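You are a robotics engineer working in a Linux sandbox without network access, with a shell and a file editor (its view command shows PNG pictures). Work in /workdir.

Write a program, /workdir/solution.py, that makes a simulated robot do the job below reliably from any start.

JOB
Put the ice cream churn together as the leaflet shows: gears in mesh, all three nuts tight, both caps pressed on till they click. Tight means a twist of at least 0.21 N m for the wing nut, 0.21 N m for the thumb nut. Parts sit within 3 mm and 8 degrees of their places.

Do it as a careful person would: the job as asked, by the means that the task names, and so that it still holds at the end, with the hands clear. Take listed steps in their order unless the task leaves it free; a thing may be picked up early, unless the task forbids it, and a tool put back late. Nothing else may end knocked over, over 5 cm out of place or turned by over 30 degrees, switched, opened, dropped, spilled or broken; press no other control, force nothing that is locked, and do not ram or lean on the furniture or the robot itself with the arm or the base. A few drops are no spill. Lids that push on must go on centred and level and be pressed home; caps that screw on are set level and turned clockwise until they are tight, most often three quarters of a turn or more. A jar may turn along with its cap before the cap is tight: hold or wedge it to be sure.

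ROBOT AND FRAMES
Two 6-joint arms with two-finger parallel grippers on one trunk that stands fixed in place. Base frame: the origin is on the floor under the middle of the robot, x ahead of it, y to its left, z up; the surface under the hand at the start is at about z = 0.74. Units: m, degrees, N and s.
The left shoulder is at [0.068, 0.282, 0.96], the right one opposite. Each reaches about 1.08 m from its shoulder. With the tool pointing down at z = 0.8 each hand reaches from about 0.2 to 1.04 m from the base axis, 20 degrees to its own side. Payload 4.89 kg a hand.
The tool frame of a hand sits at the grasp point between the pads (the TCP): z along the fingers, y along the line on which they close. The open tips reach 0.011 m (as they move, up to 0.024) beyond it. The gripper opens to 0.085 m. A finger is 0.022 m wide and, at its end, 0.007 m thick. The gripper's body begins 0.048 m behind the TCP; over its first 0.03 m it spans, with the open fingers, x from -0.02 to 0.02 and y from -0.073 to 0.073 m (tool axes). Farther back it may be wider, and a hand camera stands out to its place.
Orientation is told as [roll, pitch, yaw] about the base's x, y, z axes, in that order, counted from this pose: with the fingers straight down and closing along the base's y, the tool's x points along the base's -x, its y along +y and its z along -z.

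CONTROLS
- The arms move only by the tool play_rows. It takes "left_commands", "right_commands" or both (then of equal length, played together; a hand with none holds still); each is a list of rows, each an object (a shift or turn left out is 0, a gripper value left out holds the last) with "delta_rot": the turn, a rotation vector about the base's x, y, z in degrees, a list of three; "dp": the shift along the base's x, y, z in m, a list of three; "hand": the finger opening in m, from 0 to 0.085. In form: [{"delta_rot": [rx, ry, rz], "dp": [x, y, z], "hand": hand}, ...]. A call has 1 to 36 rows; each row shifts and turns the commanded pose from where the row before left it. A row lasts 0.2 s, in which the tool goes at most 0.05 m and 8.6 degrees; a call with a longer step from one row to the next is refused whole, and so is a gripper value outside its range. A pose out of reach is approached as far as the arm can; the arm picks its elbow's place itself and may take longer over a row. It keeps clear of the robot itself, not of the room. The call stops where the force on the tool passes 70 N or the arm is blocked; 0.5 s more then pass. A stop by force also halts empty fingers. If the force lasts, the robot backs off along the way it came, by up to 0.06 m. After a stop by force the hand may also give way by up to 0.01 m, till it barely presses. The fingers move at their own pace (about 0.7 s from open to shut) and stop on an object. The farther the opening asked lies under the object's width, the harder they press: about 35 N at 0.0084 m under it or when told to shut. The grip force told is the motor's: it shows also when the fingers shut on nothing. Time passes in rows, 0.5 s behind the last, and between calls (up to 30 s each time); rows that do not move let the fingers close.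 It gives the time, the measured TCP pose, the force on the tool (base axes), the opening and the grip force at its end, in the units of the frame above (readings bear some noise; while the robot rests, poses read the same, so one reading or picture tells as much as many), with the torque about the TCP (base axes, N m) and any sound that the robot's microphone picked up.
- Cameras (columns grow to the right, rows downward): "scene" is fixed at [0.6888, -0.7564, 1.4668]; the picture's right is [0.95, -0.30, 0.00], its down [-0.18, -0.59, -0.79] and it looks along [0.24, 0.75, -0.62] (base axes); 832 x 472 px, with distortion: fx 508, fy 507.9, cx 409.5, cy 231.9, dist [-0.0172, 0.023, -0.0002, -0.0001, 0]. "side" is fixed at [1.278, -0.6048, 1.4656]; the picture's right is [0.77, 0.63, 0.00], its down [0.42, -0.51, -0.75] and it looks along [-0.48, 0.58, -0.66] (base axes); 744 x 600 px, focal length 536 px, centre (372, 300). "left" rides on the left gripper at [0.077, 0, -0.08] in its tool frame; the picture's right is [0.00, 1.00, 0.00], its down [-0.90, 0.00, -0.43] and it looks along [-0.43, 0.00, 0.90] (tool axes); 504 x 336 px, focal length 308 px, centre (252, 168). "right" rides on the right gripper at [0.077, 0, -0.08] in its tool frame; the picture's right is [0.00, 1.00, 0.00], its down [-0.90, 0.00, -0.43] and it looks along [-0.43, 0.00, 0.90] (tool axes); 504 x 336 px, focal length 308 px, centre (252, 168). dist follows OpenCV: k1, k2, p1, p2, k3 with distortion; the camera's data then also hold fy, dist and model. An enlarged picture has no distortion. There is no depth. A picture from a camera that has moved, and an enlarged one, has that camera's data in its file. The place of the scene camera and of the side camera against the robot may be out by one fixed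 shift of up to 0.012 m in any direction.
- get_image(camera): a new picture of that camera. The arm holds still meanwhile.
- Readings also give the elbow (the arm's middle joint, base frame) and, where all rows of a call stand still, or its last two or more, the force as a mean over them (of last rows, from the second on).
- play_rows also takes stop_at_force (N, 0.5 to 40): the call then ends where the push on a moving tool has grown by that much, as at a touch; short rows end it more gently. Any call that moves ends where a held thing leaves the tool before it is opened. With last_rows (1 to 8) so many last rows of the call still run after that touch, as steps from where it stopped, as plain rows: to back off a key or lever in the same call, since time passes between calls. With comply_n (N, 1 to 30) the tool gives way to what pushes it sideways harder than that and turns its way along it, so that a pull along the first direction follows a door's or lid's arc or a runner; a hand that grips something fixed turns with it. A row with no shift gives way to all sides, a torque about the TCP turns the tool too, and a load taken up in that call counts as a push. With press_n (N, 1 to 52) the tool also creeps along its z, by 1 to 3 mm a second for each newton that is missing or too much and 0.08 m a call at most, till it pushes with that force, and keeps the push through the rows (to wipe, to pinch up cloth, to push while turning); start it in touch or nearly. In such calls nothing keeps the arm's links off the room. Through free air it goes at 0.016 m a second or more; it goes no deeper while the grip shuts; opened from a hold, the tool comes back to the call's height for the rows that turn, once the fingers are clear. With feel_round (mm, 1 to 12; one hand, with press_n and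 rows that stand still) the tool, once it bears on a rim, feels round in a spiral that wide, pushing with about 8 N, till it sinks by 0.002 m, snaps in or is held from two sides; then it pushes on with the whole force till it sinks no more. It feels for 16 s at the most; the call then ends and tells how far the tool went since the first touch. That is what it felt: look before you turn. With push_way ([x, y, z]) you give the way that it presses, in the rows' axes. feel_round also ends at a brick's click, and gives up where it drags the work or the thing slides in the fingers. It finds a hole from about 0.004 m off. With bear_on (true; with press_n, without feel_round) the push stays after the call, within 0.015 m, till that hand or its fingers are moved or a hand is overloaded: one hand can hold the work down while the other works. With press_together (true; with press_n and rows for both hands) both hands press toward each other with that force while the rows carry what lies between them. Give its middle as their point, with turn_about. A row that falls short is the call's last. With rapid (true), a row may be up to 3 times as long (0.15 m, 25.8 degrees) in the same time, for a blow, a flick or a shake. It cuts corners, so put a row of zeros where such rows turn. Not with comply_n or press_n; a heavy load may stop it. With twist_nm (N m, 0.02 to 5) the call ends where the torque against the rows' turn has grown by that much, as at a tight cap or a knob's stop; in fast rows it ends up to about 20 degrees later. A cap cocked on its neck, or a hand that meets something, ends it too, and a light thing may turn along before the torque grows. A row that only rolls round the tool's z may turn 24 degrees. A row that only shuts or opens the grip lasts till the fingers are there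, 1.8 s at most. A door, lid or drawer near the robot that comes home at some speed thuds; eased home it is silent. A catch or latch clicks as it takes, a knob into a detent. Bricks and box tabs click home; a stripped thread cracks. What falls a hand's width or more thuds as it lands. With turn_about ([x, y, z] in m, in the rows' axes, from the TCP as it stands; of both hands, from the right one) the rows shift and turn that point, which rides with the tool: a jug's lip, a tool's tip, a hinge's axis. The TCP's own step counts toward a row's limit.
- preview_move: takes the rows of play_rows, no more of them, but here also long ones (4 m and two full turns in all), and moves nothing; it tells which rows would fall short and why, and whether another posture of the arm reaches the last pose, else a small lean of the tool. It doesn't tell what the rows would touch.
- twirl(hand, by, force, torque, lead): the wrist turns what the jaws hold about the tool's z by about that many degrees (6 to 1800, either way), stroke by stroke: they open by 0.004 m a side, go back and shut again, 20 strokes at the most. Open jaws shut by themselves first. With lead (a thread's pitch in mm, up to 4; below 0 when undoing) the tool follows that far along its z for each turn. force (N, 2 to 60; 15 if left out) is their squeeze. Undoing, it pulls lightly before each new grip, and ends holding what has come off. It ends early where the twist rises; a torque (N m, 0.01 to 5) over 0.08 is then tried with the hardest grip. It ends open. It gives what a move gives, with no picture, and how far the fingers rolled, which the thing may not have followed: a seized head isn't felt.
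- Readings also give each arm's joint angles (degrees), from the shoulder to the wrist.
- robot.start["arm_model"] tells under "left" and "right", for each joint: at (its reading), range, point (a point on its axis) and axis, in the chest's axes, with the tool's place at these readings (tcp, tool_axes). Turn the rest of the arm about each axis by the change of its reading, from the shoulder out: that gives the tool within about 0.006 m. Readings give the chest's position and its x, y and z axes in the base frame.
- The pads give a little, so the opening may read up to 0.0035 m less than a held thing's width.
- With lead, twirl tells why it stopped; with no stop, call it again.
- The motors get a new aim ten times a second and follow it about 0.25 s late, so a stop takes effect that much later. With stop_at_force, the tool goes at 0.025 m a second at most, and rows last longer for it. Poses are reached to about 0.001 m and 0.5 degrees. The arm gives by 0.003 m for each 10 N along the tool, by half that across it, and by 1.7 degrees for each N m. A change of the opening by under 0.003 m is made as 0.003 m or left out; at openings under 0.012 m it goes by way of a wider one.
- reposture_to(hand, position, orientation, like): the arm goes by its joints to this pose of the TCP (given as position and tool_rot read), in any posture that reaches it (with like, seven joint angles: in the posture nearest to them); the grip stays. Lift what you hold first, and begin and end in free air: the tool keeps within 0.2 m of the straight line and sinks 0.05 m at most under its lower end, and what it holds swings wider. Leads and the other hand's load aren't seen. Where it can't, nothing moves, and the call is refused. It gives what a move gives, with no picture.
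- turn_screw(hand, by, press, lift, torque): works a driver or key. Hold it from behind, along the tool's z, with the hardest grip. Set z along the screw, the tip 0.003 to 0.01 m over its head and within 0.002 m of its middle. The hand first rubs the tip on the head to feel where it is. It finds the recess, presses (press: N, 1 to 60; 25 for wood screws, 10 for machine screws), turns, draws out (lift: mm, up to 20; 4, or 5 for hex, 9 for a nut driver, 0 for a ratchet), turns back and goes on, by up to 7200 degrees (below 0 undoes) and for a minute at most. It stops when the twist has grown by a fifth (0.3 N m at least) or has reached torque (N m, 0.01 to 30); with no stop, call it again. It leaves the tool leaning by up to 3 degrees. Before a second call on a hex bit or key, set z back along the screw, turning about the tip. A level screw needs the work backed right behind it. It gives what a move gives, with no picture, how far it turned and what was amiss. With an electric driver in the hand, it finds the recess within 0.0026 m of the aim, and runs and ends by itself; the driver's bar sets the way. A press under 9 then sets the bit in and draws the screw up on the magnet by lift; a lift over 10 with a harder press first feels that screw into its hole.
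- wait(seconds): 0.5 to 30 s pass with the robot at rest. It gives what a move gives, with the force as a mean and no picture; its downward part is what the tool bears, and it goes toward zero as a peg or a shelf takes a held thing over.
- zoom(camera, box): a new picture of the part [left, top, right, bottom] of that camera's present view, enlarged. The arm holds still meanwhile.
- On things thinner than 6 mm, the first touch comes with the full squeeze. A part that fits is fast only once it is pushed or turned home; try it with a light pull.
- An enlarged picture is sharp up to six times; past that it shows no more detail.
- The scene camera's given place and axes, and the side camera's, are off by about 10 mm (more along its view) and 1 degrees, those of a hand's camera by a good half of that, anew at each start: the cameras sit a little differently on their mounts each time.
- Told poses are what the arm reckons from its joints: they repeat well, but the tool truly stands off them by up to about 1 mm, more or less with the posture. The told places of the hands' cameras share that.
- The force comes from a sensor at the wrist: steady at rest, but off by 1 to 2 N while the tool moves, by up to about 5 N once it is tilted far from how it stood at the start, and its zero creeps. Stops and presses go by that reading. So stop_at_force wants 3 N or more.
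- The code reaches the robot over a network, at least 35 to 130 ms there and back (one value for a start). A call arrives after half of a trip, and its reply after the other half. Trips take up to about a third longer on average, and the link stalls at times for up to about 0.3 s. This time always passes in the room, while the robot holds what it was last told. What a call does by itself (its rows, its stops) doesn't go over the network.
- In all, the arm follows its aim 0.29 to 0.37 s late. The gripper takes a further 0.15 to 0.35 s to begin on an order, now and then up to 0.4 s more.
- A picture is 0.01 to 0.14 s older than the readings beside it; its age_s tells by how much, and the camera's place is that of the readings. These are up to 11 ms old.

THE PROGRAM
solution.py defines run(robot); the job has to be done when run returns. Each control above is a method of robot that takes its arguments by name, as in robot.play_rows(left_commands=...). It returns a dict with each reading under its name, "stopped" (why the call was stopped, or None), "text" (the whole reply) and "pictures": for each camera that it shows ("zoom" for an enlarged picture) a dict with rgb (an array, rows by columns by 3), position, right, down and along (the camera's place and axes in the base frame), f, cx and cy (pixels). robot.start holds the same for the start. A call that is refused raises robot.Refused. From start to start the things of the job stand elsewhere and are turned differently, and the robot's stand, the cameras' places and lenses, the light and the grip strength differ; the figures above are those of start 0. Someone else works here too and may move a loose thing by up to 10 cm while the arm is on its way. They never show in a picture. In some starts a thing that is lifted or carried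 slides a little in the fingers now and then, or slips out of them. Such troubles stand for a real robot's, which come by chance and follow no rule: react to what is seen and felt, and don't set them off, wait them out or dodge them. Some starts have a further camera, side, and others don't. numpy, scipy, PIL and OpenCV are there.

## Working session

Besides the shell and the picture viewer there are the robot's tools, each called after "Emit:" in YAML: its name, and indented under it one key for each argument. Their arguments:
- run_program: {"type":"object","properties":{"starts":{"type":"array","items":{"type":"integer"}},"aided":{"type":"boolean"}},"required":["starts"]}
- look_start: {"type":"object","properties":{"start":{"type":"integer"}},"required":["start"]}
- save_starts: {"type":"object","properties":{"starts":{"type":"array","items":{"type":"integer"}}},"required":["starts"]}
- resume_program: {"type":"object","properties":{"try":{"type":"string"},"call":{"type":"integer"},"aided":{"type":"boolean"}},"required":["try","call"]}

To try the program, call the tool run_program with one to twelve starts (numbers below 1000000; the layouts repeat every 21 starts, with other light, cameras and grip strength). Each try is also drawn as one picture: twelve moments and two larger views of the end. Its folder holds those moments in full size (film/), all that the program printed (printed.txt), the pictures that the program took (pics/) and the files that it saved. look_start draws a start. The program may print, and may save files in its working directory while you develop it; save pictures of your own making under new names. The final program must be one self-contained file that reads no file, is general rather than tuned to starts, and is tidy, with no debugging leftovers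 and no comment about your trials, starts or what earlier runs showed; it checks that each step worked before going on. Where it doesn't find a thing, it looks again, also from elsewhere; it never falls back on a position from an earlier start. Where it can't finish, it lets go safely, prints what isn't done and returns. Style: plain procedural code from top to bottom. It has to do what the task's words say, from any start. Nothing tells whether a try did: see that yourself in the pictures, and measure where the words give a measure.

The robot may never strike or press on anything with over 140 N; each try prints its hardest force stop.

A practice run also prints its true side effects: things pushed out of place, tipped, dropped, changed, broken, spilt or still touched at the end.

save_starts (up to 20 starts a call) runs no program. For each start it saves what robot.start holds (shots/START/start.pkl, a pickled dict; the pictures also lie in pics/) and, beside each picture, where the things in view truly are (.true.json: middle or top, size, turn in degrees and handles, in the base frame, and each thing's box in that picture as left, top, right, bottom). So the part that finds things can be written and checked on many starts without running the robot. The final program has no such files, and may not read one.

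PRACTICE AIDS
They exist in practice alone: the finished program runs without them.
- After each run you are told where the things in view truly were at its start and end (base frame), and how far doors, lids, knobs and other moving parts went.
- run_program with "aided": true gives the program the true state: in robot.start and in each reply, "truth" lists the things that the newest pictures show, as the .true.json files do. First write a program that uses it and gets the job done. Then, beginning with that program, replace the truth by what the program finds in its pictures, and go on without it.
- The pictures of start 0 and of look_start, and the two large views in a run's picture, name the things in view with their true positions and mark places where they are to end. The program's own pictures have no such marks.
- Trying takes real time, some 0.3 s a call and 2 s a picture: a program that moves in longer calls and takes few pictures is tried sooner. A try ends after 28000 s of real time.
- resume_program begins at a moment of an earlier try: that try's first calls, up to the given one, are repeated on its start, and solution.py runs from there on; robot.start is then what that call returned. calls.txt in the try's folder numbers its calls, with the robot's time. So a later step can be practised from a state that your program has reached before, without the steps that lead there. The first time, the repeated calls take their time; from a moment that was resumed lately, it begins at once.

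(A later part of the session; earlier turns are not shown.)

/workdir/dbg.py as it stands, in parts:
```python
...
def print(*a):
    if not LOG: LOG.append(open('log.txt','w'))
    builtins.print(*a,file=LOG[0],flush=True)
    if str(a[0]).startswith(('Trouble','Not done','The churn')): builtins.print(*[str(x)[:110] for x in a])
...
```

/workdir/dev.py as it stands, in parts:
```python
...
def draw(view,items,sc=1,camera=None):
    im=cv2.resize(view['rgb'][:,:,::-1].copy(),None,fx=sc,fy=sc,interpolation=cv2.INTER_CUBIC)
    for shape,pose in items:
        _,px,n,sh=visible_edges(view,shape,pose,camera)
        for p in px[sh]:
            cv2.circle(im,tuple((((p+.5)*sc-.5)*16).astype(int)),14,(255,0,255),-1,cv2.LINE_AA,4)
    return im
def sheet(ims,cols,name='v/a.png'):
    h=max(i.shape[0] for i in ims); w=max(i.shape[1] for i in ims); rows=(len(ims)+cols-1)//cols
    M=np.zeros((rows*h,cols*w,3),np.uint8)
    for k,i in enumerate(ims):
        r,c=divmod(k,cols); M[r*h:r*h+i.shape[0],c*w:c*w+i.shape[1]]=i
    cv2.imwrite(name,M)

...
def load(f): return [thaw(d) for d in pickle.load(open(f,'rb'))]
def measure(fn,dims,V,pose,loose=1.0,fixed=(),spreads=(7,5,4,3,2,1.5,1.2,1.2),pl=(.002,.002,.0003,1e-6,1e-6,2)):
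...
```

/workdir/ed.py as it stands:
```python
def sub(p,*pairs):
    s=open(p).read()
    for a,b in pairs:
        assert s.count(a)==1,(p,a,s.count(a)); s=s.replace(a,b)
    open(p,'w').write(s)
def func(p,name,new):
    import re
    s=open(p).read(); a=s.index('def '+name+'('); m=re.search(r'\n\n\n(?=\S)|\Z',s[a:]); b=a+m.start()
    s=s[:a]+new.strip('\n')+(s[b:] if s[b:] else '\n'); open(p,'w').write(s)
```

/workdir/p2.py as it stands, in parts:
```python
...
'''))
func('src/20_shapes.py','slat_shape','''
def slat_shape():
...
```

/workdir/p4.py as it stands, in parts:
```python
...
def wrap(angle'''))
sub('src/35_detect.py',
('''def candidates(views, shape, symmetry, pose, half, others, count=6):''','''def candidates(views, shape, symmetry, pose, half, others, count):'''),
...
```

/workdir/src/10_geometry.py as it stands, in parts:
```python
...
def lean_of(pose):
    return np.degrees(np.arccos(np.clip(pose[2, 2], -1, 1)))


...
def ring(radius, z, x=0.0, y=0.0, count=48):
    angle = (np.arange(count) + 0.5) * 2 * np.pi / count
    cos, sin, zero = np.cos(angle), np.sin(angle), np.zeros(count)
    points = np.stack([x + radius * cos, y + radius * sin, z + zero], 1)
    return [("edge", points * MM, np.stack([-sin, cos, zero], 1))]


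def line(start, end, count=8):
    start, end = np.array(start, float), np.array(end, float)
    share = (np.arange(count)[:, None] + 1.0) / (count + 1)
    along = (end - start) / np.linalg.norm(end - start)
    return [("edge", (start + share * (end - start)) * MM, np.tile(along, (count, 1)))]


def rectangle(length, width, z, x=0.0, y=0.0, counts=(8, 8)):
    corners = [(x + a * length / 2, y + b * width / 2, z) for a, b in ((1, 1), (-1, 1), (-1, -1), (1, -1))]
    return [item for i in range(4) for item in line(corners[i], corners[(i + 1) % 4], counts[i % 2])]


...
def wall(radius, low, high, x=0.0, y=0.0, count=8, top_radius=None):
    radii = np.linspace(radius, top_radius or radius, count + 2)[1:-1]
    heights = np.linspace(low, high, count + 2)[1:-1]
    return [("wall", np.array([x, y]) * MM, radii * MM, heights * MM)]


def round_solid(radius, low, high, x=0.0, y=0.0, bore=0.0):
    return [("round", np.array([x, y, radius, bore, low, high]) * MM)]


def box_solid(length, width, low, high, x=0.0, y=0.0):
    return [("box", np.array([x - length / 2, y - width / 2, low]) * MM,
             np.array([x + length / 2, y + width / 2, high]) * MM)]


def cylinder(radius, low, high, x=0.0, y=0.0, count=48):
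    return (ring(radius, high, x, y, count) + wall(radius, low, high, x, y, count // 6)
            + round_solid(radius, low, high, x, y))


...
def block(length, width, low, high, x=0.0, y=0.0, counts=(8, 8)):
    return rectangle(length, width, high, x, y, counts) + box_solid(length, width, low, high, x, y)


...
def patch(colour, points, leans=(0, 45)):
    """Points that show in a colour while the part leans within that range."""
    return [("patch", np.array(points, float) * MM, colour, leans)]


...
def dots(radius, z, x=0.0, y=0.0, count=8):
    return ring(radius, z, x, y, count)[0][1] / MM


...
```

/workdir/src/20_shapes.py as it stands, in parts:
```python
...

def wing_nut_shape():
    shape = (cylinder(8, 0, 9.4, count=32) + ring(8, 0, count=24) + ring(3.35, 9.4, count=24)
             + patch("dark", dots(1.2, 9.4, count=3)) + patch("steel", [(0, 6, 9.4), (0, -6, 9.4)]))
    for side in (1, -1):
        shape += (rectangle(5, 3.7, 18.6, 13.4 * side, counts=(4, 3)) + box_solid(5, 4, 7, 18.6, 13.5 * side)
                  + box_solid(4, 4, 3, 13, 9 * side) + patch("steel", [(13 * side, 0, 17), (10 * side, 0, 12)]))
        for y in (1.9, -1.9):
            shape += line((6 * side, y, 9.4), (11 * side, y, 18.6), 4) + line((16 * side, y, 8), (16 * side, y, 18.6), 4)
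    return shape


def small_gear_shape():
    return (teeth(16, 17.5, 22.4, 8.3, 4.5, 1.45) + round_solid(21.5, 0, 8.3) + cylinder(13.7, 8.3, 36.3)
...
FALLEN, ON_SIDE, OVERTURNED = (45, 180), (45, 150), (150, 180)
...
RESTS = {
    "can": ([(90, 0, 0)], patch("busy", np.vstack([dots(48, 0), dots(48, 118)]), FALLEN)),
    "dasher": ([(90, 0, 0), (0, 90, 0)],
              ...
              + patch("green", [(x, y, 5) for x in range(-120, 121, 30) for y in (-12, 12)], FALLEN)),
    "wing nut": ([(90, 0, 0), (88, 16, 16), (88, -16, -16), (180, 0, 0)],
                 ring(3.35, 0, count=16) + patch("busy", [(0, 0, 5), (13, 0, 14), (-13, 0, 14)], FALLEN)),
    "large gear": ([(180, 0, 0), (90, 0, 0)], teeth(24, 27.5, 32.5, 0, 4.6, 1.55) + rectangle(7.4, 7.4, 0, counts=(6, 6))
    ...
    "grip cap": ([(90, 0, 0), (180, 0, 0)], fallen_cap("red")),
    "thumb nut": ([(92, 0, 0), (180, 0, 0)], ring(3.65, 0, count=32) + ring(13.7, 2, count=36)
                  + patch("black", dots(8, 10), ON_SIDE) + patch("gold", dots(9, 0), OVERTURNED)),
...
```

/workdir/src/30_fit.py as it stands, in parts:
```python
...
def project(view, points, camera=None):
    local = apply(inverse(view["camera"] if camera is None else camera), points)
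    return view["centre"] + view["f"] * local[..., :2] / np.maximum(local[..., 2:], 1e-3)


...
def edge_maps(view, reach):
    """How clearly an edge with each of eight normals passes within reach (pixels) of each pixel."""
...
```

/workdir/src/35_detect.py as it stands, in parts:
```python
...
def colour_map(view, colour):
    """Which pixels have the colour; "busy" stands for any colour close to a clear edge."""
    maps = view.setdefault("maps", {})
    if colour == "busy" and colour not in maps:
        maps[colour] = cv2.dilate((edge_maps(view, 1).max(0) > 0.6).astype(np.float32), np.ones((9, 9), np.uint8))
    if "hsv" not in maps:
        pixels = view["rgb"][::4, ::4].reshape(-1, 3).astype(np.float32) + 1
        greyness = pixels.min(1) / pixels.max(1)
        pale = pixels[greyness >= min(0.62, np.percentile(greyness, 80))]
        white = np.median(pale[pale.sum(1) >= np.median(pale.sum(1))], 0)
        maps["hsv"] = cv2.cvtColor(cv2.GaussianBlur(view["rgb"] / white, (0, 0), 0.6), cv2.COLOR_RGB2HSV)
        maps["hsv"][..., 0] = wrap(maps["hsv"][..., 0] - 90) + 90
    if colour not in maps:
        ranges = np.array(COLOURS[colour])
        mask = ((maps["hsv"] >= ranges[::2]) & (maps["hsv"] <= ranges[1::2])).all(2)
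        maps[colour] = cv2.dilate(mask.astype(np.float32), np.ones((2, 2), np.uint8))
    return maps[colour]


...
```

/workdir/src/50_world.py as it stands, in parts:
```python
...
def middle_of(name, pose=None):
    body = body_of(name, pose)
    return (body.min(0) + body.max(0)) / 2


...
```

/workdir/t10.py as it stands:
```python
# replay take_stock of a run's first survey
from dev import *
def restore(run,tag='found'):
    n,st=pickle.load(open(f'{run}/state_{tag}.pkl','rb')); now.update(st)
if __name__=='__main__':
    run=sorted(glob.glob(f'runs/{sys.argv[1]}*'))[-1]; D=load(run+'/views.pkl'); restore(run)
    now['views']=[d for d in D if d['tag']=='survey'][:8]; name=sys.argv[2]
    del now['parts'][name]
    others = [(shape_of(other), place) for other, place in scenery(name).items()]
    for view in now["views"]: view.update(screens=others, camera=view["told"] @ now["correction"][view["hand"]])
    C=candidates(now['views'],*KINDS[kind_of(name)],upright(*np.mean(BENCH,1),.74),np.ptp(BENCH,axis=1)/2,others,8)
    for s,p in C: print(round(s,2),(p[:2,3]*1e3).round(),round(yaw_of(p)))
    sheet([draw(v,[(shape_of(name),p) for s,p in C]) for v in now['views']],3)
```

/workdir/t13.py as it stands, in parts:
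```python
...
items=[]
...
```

View /workdir/runs/032_start16/film.png

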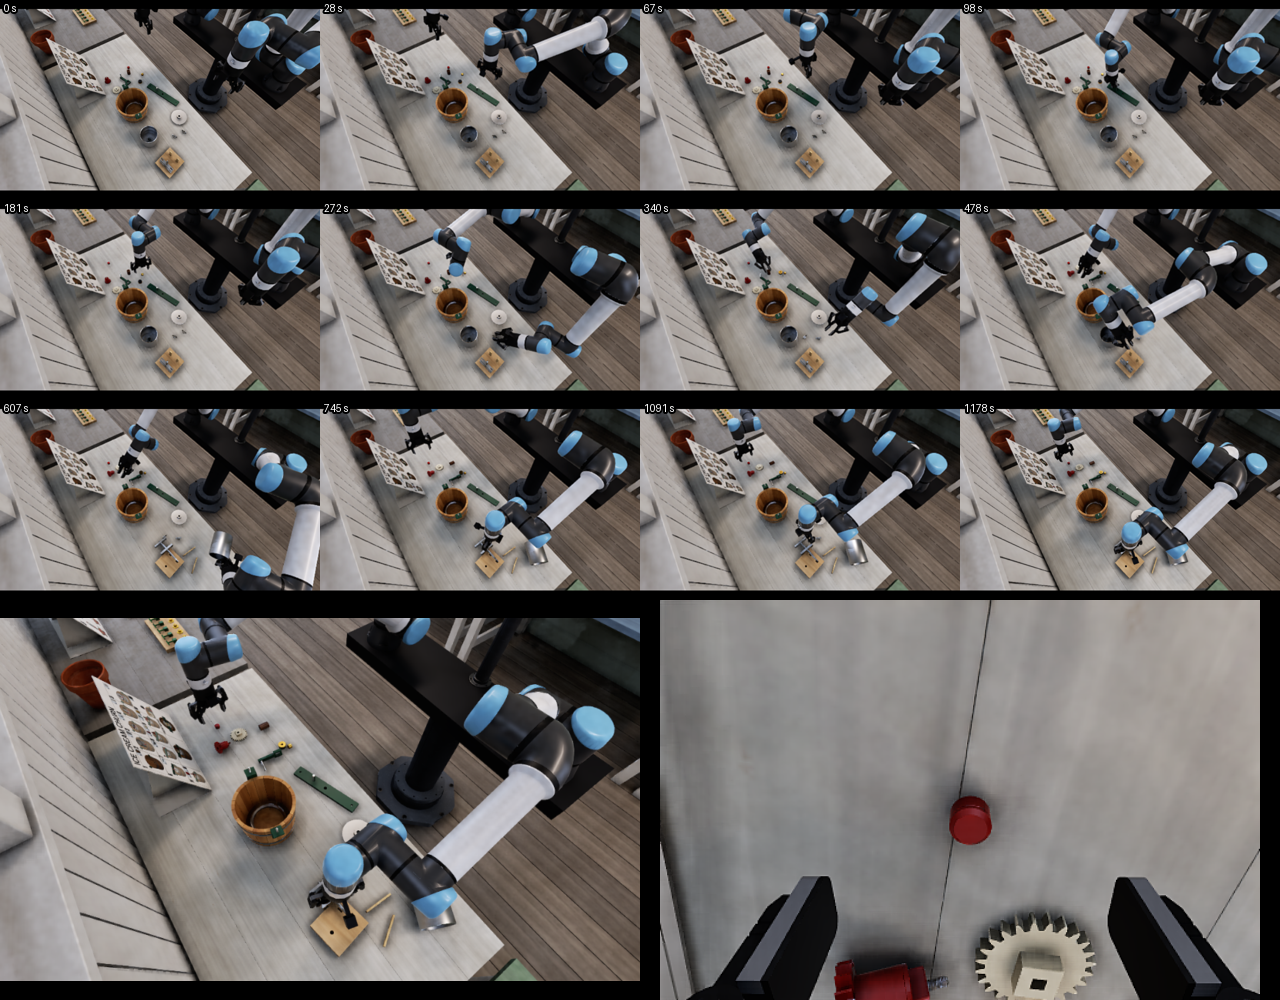

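```bash
cd /workdir && cat see.py && cat dev.py | head -80 && python3 see.py 032_start16 lie 9 0.42 0:45 && echo ok
```

```text
# see.py run [tagprefix] [cols] [scale] [index slice]
from dev import *
run=sorted(glob.glob(f'runs/{sys.argv[1]}*'))[-1]; D=load(run+'/views.pkl'); pre=tuple(sys.argv[2].split(',')) if len(sys.argv)>2 else ('',)
D=[d for d in D if d['tag'].startswith(pre)]
if len(sys.argv)>5: D=eval('D['+sys.argv[5]+']') if ':' in sys.argv[5] else [D[int(i)] for i in sys.argv[5].split(',')]
ims=[]; sc=float(sys.argv[4]) if len(sys.argv)>4 else 1
for d in D:
    it=[(shape_of(d['name'],d['pose']),d['pose'])] if 'pose' in d else []
    if it: d['screens']=[(shape_of(n,p),p) for n,p in d['parts'].items() if n!=d['name']]
    im=draw(d,it,sc); cv2.putText(im,f"{d['call']} {d['tag']}",(3,12),0,.45,(0,255,255)); ims.append(im)
sheet(ims,int(sys.argv[3]) if len(sys.argv)>3 else 3)
import glob,pickle,sys,time
for _f in sorted(glob.glob('src/*.py')):
    try: exec(open(_f).read())
    except FileNotFoundError: pass
np.set_printoptions(suppress=True,linewidth=160,precision=3)
def toolpose(d):
    T=np.eye(4); T[:3,:3]=Rotation.from_euler('xyz',d['rot'],degrees=True).as_matrix()@np.diag([-1.,1,-1]); T[:3,3]=d['pos']; return T
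def draw(view,items,sc=1,camera=None):
    im=cv2.resize(view['rgb'][:,:,::-1].copy(),None,fx=sc,fy=sc,interpolation=cv2.INTER_CUBIC)
    for shape,pose in items:
        _,px,n,sh=visible_edges(view,shape,pose,camera)
        for p in px[sh]:
            cv2.circle(im,tuple((((p+.5)*sc-.5)*16).astype(int)),14,(255,0,255),-1,cv2.LINE_AA,4)
    return im
def sheet(ims,cols,name='v/a.png'):
    h=max(i.shape[0] for i in ims); w=max(i.shape[1] for i in ims); rows=(len(ims)+cols-1)//cols
    M=np.zeros((rows*h,cols*w,3),np.uint8)
    for k,i in enumerate(ims):
        r,c=divmod(k,cols); M[r*h:r*h+i.shape[0],c*w:c*w+i.shape[1]]=i
    cv2.imwrite(name,M)

now['shoulder']={'left':np.array([.06,.42,.96]),'right':np.array([.06,-.42,.96])}
def thaw(d):
    v=dict(d); v['image']=cv2.GaussianBlur(np.log(v['rgb'].astype(np.float32)+40),(0,0),0.8)
    v['size']=v['rgb'].shape[1::-1]
    if 'fingers' not in v: v['fingers']=finger_mask(v,v['tool'],v['opening'])
    return v
def load(f): return [thaw(d) for d in pickle.load(open(f,'rb'))]
def measure(fn,dims,V,pose,loose=1.0,fixed=(),spreads=(7,5,4,3,2,1.5,1.2,1.2),pl=(.002,.002,.0003,1e-6,1e-6,2)):
    names=[k for k in dims if k not in fixed]; n=len(names)
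    L=np.array([loose]*n+list(pl)+[.0002]*(2*len(V)))
    def lay(y):
        d=dict(dims); d.update({k:dims[k]+y[i] for i,k in enumerate(names)})
        sh=fn(**d); P=nudged(pose,y[n:n+6])
        return d,sh,[shifted(P,[y[n+6+2*i],y[n+7+2*i],0]) for i in range(len(V))],P
    y=np.zeros(len(L))
    for sp in spreads:
        d,sh,Ps,_=lay(y); A=[]
        for v,P in zip(V,Ps):
            pts,px,nr,shown=visible_edges(v,sh,P); o,st=nearest_edges(v,px,nr,sp); A.append((shown,nr,px+o[:,None]*nr,st))
        def mis(y):
            d,sh,Ps,_=lay(y); out=[]
            for v,P,(shown,nr,px,st) in zip(V,Ps,A):
                pts,_=outline(sh,apply(inverse(P),v['camera'][:3,3])); out.append(((project(v,apply(P,pts))-px)*nr).sum(1)[shown])
            return np.concatenate(out)
        st=np.concatenate([a[3][a[0]] for a in A]); e=mis(y); J=np.column_stack([(mis(y+s*1e-3)-e)*1e3 for s in np.diag(L)])
        tr=st**2/(st**2+.03**2); s=np.zeros(len(L))
        for _ in range(5):
            w=tr/(1+((e+J@s)/(.5*sp))**2)/4
            s=-np.linalg.solve((J.T*w)@J+np.eye(len(L)),(J.T*w)@e+y/L)
        y=y+s*L
    d,sh,Ps,P=lay(y)
    print({k:round(float(v),2) for k,v in d.items()},'pose',(P[:3,3]*1e3).round(1),round(yaw_of(P),1),'sup',round(float(np.mean(tr*(abs(e+J@s)<1.2))),2))
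    return d,sh,Ps,P
TN={'churn tub':'tub','cream can':'can','scraper slat':'slat','can lid':'lid','gear frame':'frame','crank arm':'crank','crank grip':'grip'}
def true_parts(things):
    out=[]
    for t in things:
        k=TN.get(t['name'],t['name']); c=np.array(t['centre']); P=upright(c[0],c[1],t['foot_top_z'][0],t['yaw'])
        if k=='crank': P=P@frame((-.0305,0,0))
        out.append((k,P))
        if k=='dasher' and c[2]<0.842 and c[1]>0.2: out.append(('stand',P@frame((0,-.029,-.015))))
    return out
ok
```

```bash
cd /workdir && python3 see.py 032_start16 lie 4 0.8 15,16,18,21,24,27,30,33,36,37,48,51,54,57,58,59
```

```text
(no output)
```

View /workdir/v/a.png

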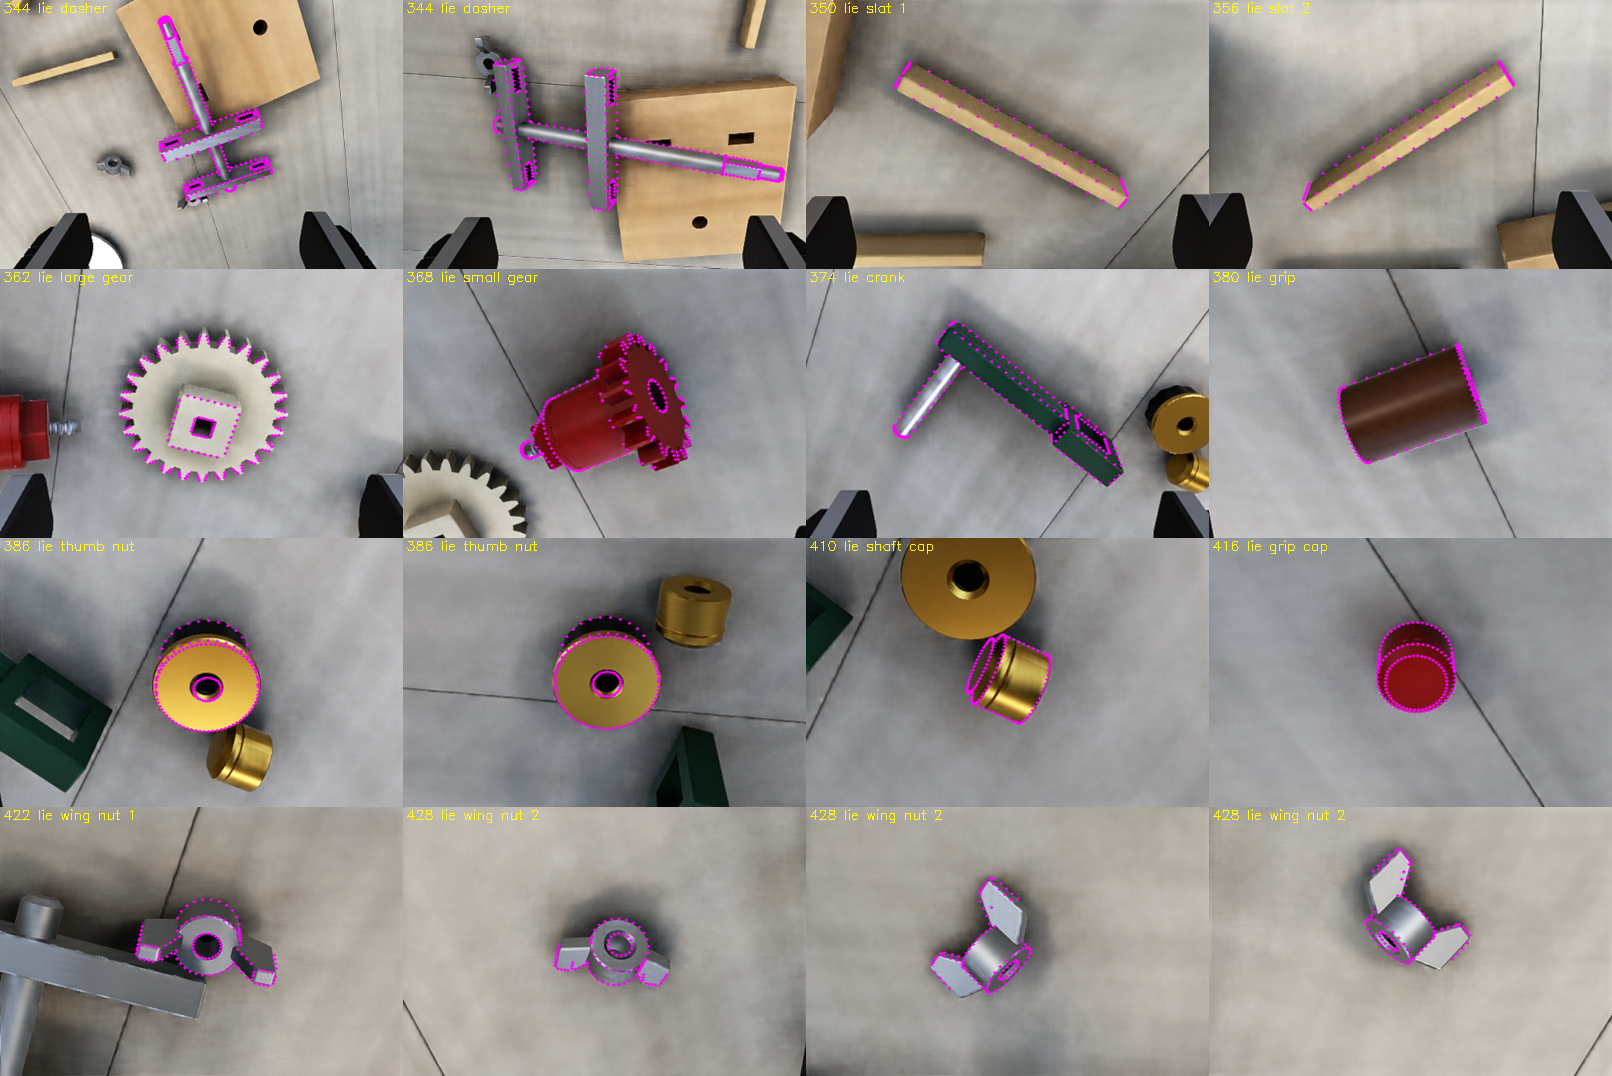

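```bash
cd /workdir && cat > m4.py <<'E'
from dev import *
D=[d for d in load('runs/032_start16/views.pkl') if d['tag'].startswith('lie')]
ims=[]
for i in (57,58,59,54,36,37):
    d=D[i]; c=project(d,middle_of(d['name'],d['pose'])); x,y=c.astype(int)
    im=d['rgb'][max(0,y-100):y+100,max(0,x-110):x+110,::-1]
    ims.append(cv2.resize(im,None,fx=2.4,fy=2.4,interpolation=cv2.INTER_CUBIC))
    print(i,d['name'],d['rgb'].shape)
sheet(ims,3)
E
python3 m4.py
```

```text
57 wing nut 2 (336, 504, 3)
58 wing nut 2 (336, 504, 3)
59 wing nut 2 (336, 504, 3)
54 wing nut 1 (336, 504, 3)
36 thumb nut (336, 504, 3)
37 thumb nut (336, 504, 3)
```

View /workdir/v/a.png

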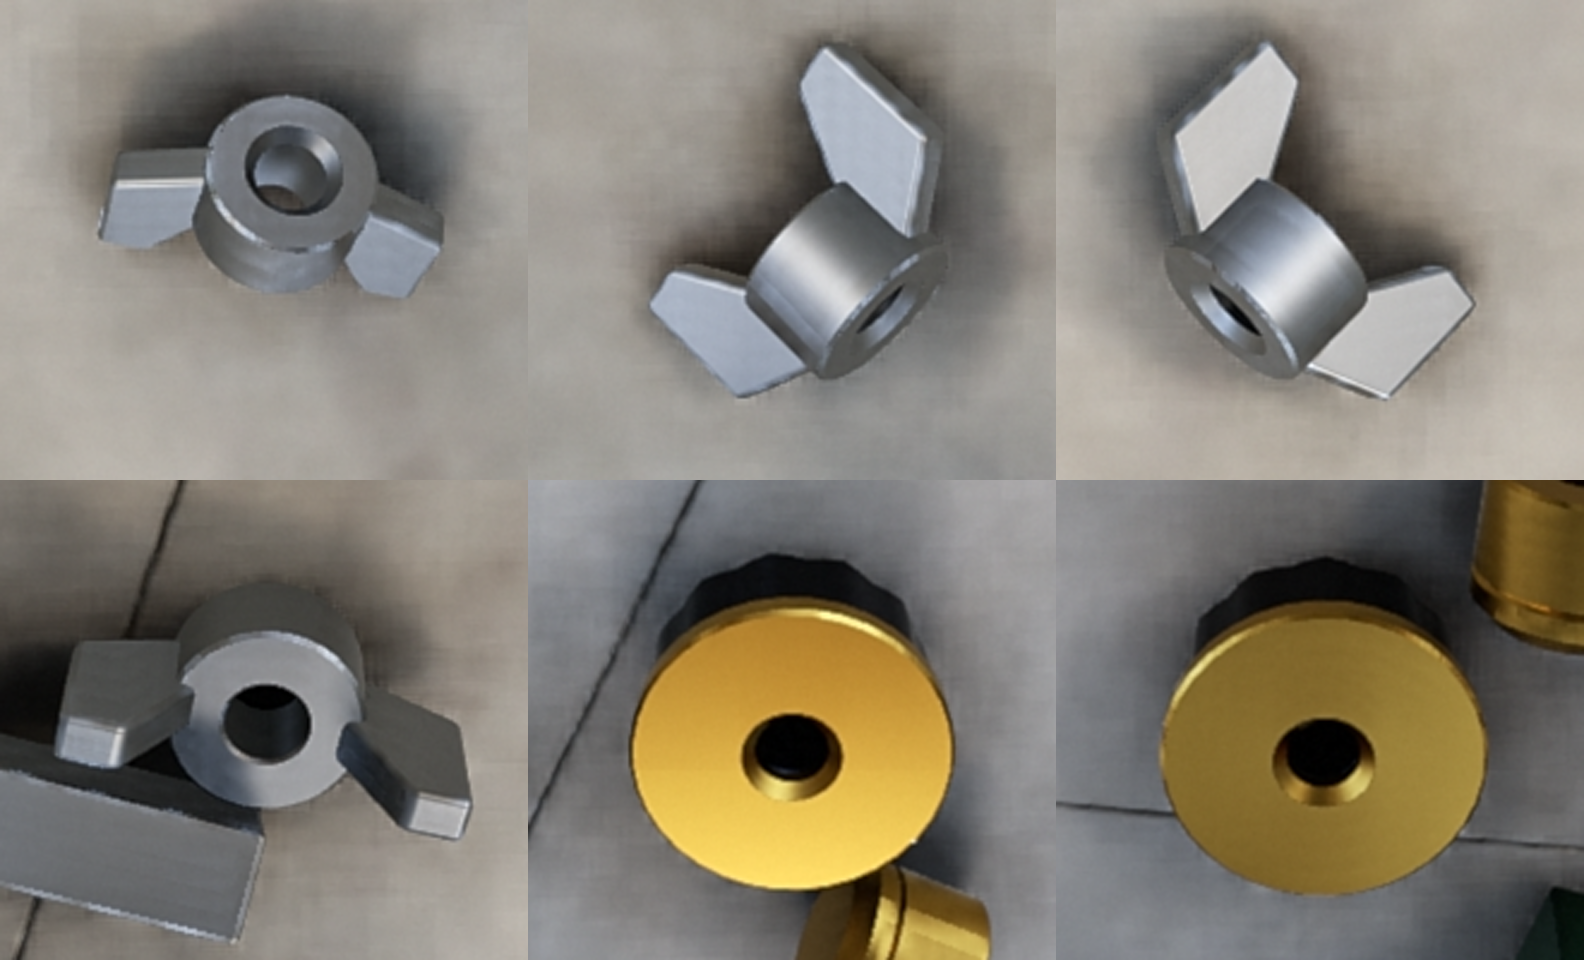

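```bash
cd /workdir && cat > m4.py <<'E'
from dev import *
D=[d for d in load('runs/032_start16/views.pkl') if d['tag'].startswith('lie')]
def wn(r,h,top,xo,xi,zo,z0,x0,t,sink):
    shape=cylinder(r,0,h,count=32)+ring(r,0,count=32)+ring(sink,0,count=24)+ring(3.35,h,count=24)
    for s in (1,-1):
        shape+=rectangle(xo-xi,2*t,top,(xo+xi)/2*s,counts=(4,3))+box_solid(xo-xi,2*t,zo,top,(xo+xi)/2*s)+box_solid(4,2*t,5,13,9*s)
        shape+=line((xo*s,t,zo),(xo*s,-t,zo),3)
        for y in (t,-t):
            shape+=line((x0*s,y,h),(xi*s,y,top),4)+line((xo*s,y,zo),(xo*s,y,top),4)+line((8*s,y,z0),(xo*s,y,zo),4)
    return shape
d,sh,Ps,P=measure(wn,dict(r=8,h=9.4,top=18.6,xo=16,xi=11,zo=7.5,z0=2.5,x0=6,t=1.9,sink=4.3),D[57:60],D[57]['pose'],0.7,pl=(.002,.002,.002,3,3,3))
print(P,lean_of(P))
ims=[draw(v,[(sh,p)],2)[136:536,300:720] for v,p in zip(D[57:60],Ps)]
def tn(r,sink,bore,zb,r2,h):
    return ring(r,0,count=72)+round_solid(r,0,2)+ring(r2,h,count=29)+round_solid(13,2,14.8)+ring(sink,0,count=32)+ring(bore,zb,count=16)
d,sh,Ps,P=measure(tn,dict(r=13.7,sink=4.3,bore=3.2,zb=0.3,r2=13.1,h=14.8),D[36:39],D[36]['pose'],0.7,fixed=('zb',),pl=(.002,.002,.002,1,1,1e-6))
print(P)
ims+=[draw(v,[(sh,p)],2)[136:536,300:720] for v,p in zip(D[36:39],Ps)]
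sheet(ims,3)
E
python3 m4.py
```

```text
{'r': 7.82, 'h': 9.89, 'top': 18.54, 'xo': 15.59, 'xi': 10.91, 'zo': 6.37, 'z0': 2.16, 'x0': 6.3, 't': 1.73, 'sink': 4.53} pose [816.4 334.9 753.1] -29.5 sup 0.77
[[ 0.871 -0.269 -0.412  0.816]
 [-0.492 -0.476 -0.729  0.335]
 [ 0.     0.837 -0.547  0.753]
 [ 0.     0.     0.     1.   ]] 123.15058268135523
{'r': 14.24, 'sink': 4.47, 'bore': 2.94, 'zb': 0.3, 'r2': 12.87, 'h': 14.83} pose [ 727.  -220.5  755.7] -0.0 sup 0.78
[[ 1.    -0.001  0.03   0.727]
 [-0.001 -1.    -0.002 -0.22 ]
 [ 0.03   0.002 -1.     0.756]
 [ 0.     0.     0.     1.   ]]
```

View /workdir/v/a.png

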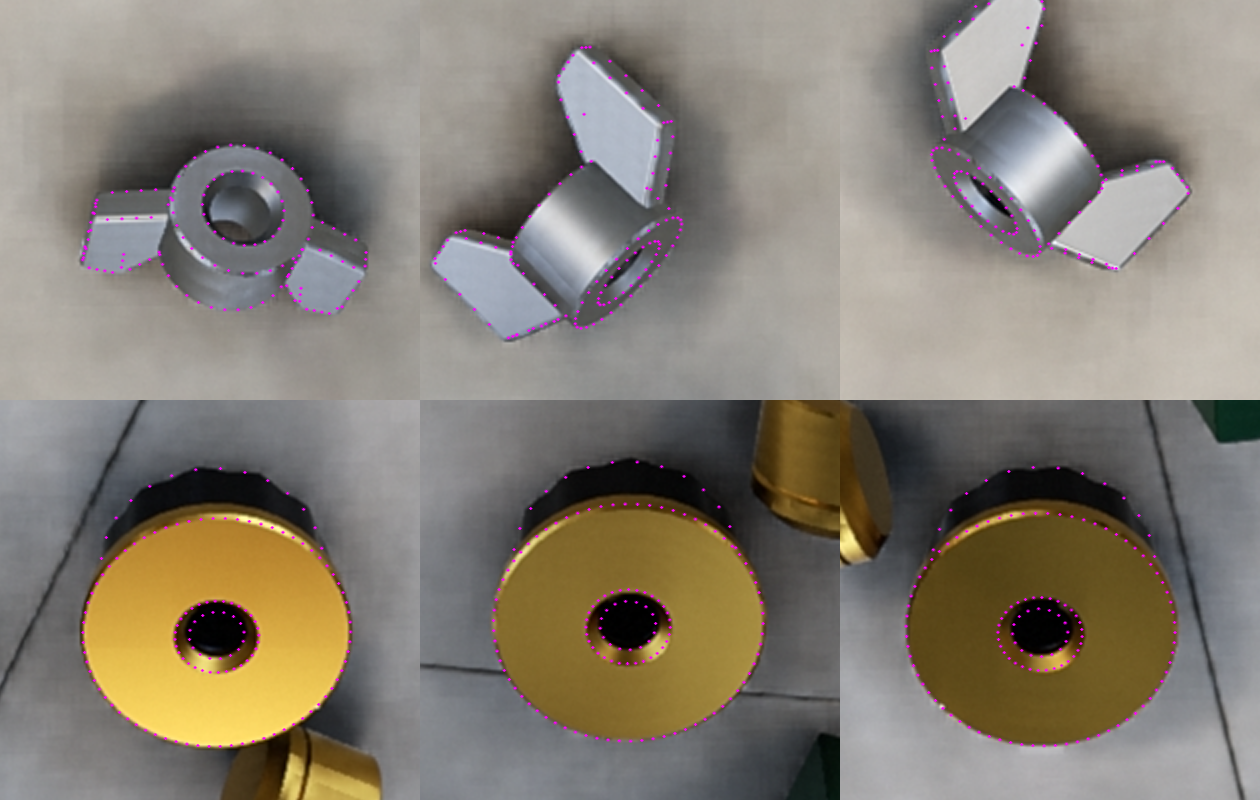

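```bash
cd /workdir && cat > m5.py <<'E'
from dev import *
exec(open('m4.py').read().split("D=[d")[0])
def wn(r,h,top,xo,xi,zo,z0,x0,t,sink):
    shape=cylinder(r,0,h,count=32)+ring(r,0,count=24)+ring(sink,h,count=24)
    for s in (1,-1):
        shape+=rectangle(xo-xi,2*t,top,(xo+xi)/2*s,counts=(4,3))+box_solid(xo-xi,2*t,zo,top,(xo+xi)/2*s)+box_solid(4,2*t,5,13,9*s)
        for y in (t,-t):
            shape+=line((x0*s,y,h),(xi*s,y,top),4)+line((xo*s,y,zo),(xo*s,y,top),4)+line((8*s,y,z0),(xo*s,y,zo),4)
    return shape
def tn(r,zr,r2,h,bore):
    return ring(r,zr,count=72)+round_solid(r,0,zr)+ring(r2,h,count=29)+round_solid(13,2,14.8)+ring(bore,h,count=32)
ims=[]
for run in ('030_start4','030_start8','030_start9','030_start11'):
    D=load(f'runs/{run}/views.pkl')
    for name,fn,dims,fx in (('wing nut 1',wn,dict(r=7.85,h=9.8,top=18.55,xo=15.6,xi=10.9,zo=6.4,z0=2.2,x0=6.3,t=1.75,sink=3.35),()),('thumb nut',tn,dict(r=14.2,zr=1.0,r2=13.0,h=14.8,bore=3.65),('zr',))):
        V=[d for d in D if d['tag']=='settle '+name and d['pose'][2,3]<0.76][:2]
        if V:
            d,sh,Ps,P=measure(fn,dims,V,V[0]['pose'],0.5,fixed=fx)
            ims.append(draw(V[0],[(sh,Ps[0])],2)[136:536,300:720])
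sheet(ims,4)
E
python3 m5.py
```

```text
{'r': 8.03, 'h': 9.58, 'top': 18.77, 'xo': 15.85, 'xi': 10.68, 'zo': 6.24, 'z0': 2.09, 'x0': 6.19, 't': 1.81, 'sink': 3.38} pose [782.2 364.9 740.4] 62.5 sup 0.81
{'r': 13.85, 'zr': 1.0, 'r2': 13.02, 'h': 14.36, 'bore': 3.65} pose [ 748.1 -195.1  739.9] 0.0 sup 0.64
{'r': 7.89, 'h': 9.73, 'top': 18.72, 'xo': 15.54, 'xi': 10.86, 'zo': 6.43, 'z0': 2.24, 'x0': 6.32, 't': 1.93, 'sink': 3.35} pose [679.9 207.7 740.6] 98.1 sup 0.8
{'r': 13.51, 'zr': 1.0, 'r2': 13.02, 'h': 14.98, 'bore': 3.46} pose [ 811.2 -209.5  740.7] 0.0 sup 0.67
{'r': 8.01, 'h': 9.56, 'top': 18.54, 'xo': 15.86, 'xi': 10.83, 'zo': 6.33, 'z0': 2.14, 'x0': 6.12, 't': 1.84, 'sink': 3.4} pose [825.4 307.8 739.9] 96.8 sup 0.83
{'r': 13.59, 'zr': 1.0, 'r2': 13.02, 'h': 14.86, 'bore': 3.53} pose [ 740.  -178.1  740.8] 0.0 sup 0.68
```

View /workdir/v/a.png

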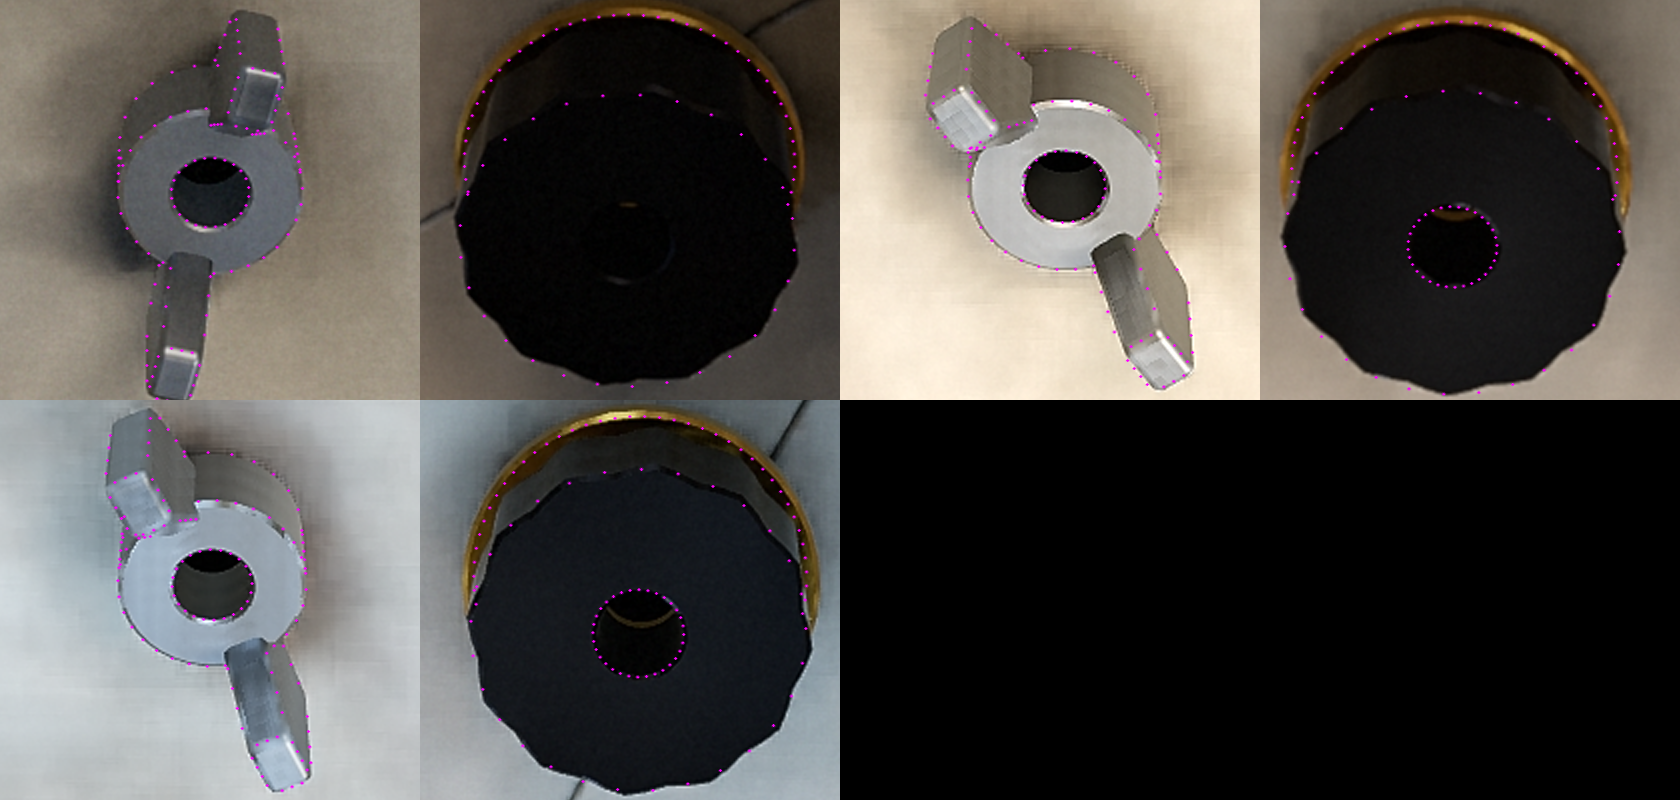

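```bash
cd /workdir && cat ed.py && cat t13.py && python3 - <<'E'
import json,glob,collections,numpy as np
R=collections.defaultdict(list)
for f in glob.glob('shots/*/pics/*scene.true.json')+glob.glob('shots/*/*scene.true.json'):
    T=json.load(open(f)); T=T['things'] if isinstance(T,dict) and 'things' in T else T
    for t in T:
        if 'centre' in t: R[t['name']].append(t['centre'])
for k,v in R.items(): v=np.array(v); print(k,len(v),v.min(0),v.max(0))
E
```

```text
def sub(p,*pairs):
    s=open(p).read()
    for a,b in pairs:
        assert s.count(a)==1,(p,a,s.count(a)); s=s.replace(a,b)
    open(p,'w').write(s)
def func(p,name,new):
    import re
    s=open(p).read(); a=s.index('def '+name+'('); m=re.search(r'\n\n\n(?=\S)|\Z',s[a:]); b=a+m.start()
    s=s[:a]+new.strip('\n')+(s[b:] if s[b:] else '\n'); open(p,'w').write(s)
# wide search of fallen parts on the last survey of a run
from dev import *
from t10 import restore
run=sys.argv[1]; D=load(run+'/views.pkl'); restore(run); now['views']=V=[d for d in D if d['tag']=='survey'][-8:]
known={n:now['parts'][n] for n in('tub','frame','lid','stand')}
others=[(shape_of(n),p) for n,p in known.items()]
for view in V: view.update(screens=others,camera=view['told']@now['correction'][view['hand']])
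for view in V: view['known']=known_mask(view,others)
items=[]
for kind in sys.argv[2:] or [k for k in RESTS if k!='frame']:
    t=time.time(); side=1 if kind in('can','dasher','slat','wing nut') else -1; res=[]
    for turn in [(0,0,0)]*(kind not in('slat','dasher'))+RESTS[kind][0]:
        sh=KINDS[kind][0]+(RESTS[kind][1] if any(turn) else []); P=frame((.85,.35*side,0),turn); P=shifted(P,(.74-apply(P,SKINS[kind])[:,2].min())*UP)
        sym=KINDS[kind][1] if abs(P[2,2])>.99 else 360
        res+=[(s,p,sh,turn) for s,p in candidates(V,sh,sym,P,(.24,.28),others,4)]
    res.sort(key=lambda e:-e[0]); print(kind,f't {time.time()-t:.1f}',[(round(float(s),2),*(p[:2,3]*1e3).round().astype(int).tolist(),u) for s,p,_,u in res[:4]])
    items+=[(sh,p) for s,p,sh,_ in res[:2 if kind in('wing nut',) else 4 if kind=='slat' else 1]]
sheet([draw(V[i],items,1.4) for i in (1,3,5,7)],2)
churn tub 30 [ 0.871 -0.005  0.826] [0.934 0.04  0.826]
cream can 30 [0.916 0.151 0.799] [1.037 0.267 0.799]
dasher 30 [0.929 0.36  0.84 ] [1.004 0.423 0.84 ]
scraper slat 60 [0.867 0.345 0.793] [0.948 0.46  0.793]
can lid 30 [0.698 0.174 0.752] [0.823 0.255 0.752]
gear frame 30 [ 0.691 -0.069  0.761] [0.73  0.098 0.761]
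large gear 30 [ 0.906 -0.221  0.749] [ 1.063 -0.088  0.749]
small gear 30 [ 0.898 -0.321  0.768] [ 0.984 -0.256  0.768]
crank arm 30 [ 0.836 -0.249  0.768] [ 0.876 -0.16   0.768]
crank grip 30 [ 0.763 -0.385  0.758] [ 0.962 -0.263  0.758]
wing nut 60 [0.673 0.208 0.75 ] [0.836 0.452 0.75 ]
shaft cap 30 [ 0.67  -0.286  0.747] [ 0.909 -0.156  0.747]
thumb nut 30 [ 0.675 -0.212  0.748] [ 0.861 -0.068  0.748]
grip cap 30 [ 0.683 -0.37   0.747] [ 0.905 -0.188  0.747]
```

```bash
cd /workdir && cat t10.py && python3 see.py 032_start16 survey 4 0.8 0:8
```

```text
# replay take_stock of a run's first survey
from dev import *
def restore(run,tag='found'):
    n,st=pickle.load(open(f'{run}/state_{tag}.pkl','rb')); now.update(st)
if __name__=='__main__':
    run=sorted(glob.glob(f'runs/{sys.argv[1]}*'))[-1]; D=load(run+'/views.pkl'); restore(run)
    now['views']=[d for d in D if d['tag']=='survey'][:8]; name=sys.argv[2]
    del now['parts'][name]
    others = [(shape_of(other), place) for other, place in scenery(name).items()]
    for view in now["views"]: view.update(screens=others, camera=view["told"] @ now["correction"][view["hand"]])
    C=candidates(now['views'],*KINDS[kind_of(name)],upright(*np.mean(BENCH,1),.74),np.ptp(BENCH,axis=1)/2,others,8)
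    for s,p in C: print(round(s,2),(p[:2,3]*1e3).round(),round(yaw_of(p)))
    sheet([draw(v,[(shape_of(name),p) for s,p in C]) for v in now['views']],3)
```

View /workdir/v/a.png

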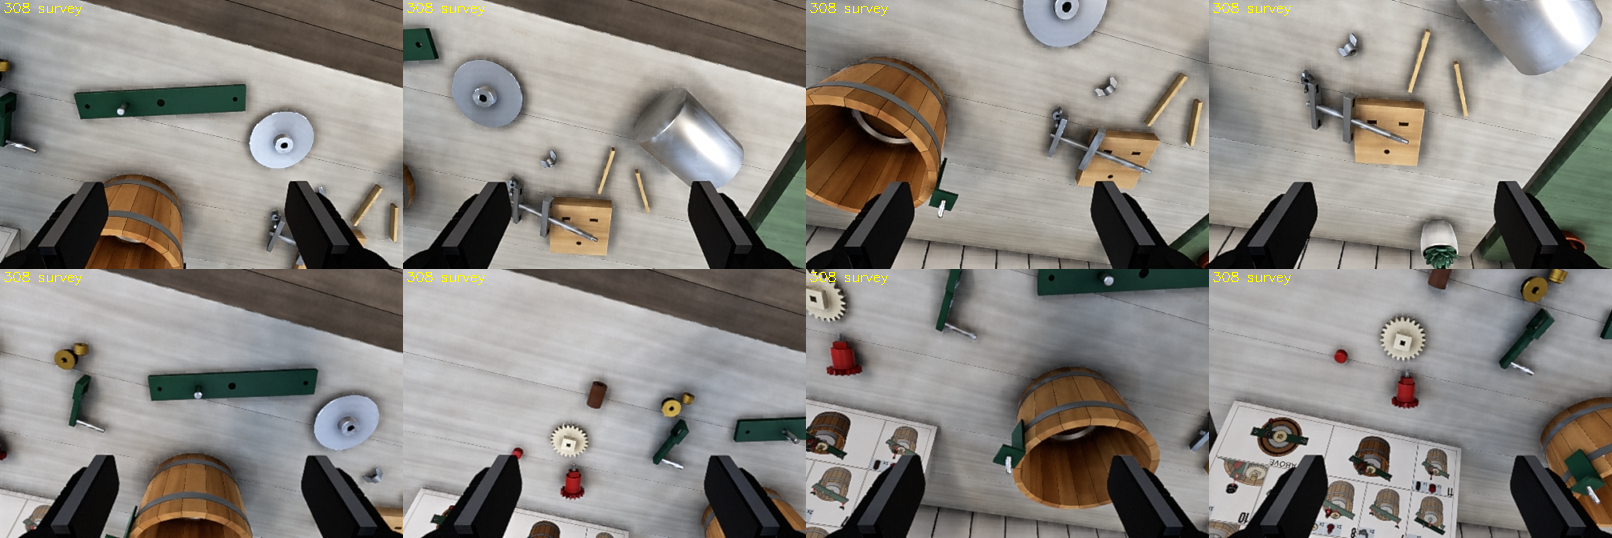

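```bash
cd /workdir && cat > p5.py <<'E'
from ed import *
func('src/20_shapes.py','wing_nut_shape','''
def wing_nut_shape():
    shape = (cylinder(7.95, 0, 9.65, count=32) + ring(7.95, 0, count=24) + ring(3.35, 9.65, count=24)
             + patch("dark", dots(1.2, 9.4, count=3)) + patch("steel", [(0, 6, 9.4), (0, -6, 9.4)]))
    for side in (1, -1):
        shape += (block(4.9, 3.7, 6.3, 18.65, 13.25 * side, counts=(4, 3)) + box_solid(4, 3.7, 4, 13, 9 * side)
                  + patch("steel", [(13 * side, 0, 17), (10 * side, 0, 12)]))
        for y in (1.85, -1.85):
            shape += (line((6.2 * side, y, 9.65), (10.8 * side, y, 18.65), 4) + line((8 * side, y, 2.2), (15.7 * side, y, 6.3), 4)
                      + line((15.7 * side, y, 6.3), (15.7 * side, y, 18.65), 4))
    return shape
''')
sub('src/20_shapes.py',
('''"wing nut": ([(90, 0, 0), (88, 16, 16), (88, -16, -16), (180, 0, 0)],
                 ring(3.35, 0, count=16)''','''"wing nut": ([(123, 0, 0), (88, 16, 16), (88, -16, -16), (180, 0, 0)],
                 ring(4.5, 0, count=20)'''),
('ring(3.65, 0, count=32) + ring(13.7, 2, count=36)','ring(4.5, -0.5, count=32) + ring(14.3, -0.5, count=72) + round_solid(14.3, -0.5, 2)'),
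('''"can": ([(90, 0, 0)], patch("busy", np.vstack([dots(48, 0), dots(48, 118)]), FALLEN)),''',
 '''"can": ([(90, 0, 0)], wall(48, 0, 118, count=36) + patch("plain", [(0, 0, z) for z in range(30, 100, 12)], FALLEN)
            + patch("pale", np.vstack([dots(35, 20), dots(35, 98)]), FALLEN)),'''))
sub('src/35_detect.py',
('''"busy" stands for any colour close to a clear edge."""''','''"busy" stands for any colour close to a clear edge, "plain" for any other."""'''),
('''    if colour == "busy" and colour not in maps:
        maps[colour] = cv2.dilate((edge_maps(view, 1).max(0) > 0.6).astype(np.float32), np.ones((9, 9), np.uint8))
''','''    if colour in ("busy", "plain") and colour not in maps:
        maps["busy"] = cv2.dilate((edge_maps(view, 1).max(0) > 0.6).astype(np.float32), np.ones((9, 9), np.uint8))
        maps["plain"] = 1 - maps["busy"]
'''))
E
python3 p5.py && cp runs/031_start16/state_found.pkl runs/032_start16/ && sed -i 's/\[-8:\]/[:8]/' t13.py && python3 t13.py runs/032_start16 can "wing nut" "thumb nut"
```

```text
can t 20.8 [(0.33, 914, 579, (90, 0, 0)), (0.28, 717, 306, (90, 0, 0)), (0.26, 774, 593, (90, 0, 0)), (0.25, 775, 90, (90, 0, 0))]
wing nut t 22.6 [(0.74, 817, 335, (123, 0, 0)), (0.63, 877, 273, (0, 0, 0)), (0.57, 886, 269, (123, 0, 0)), (0.5, 811, 327, (180, 0, 0))]
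thumb nut t 2.9 [(0.48, 728, -220, (180, 0, 0)), (0.37, 1073, -571, (92, 0, 0)), (0.34, 1078, -570, (0, 0, 0)), (0.33, 1057, -571, (92, 0, 0))]
```

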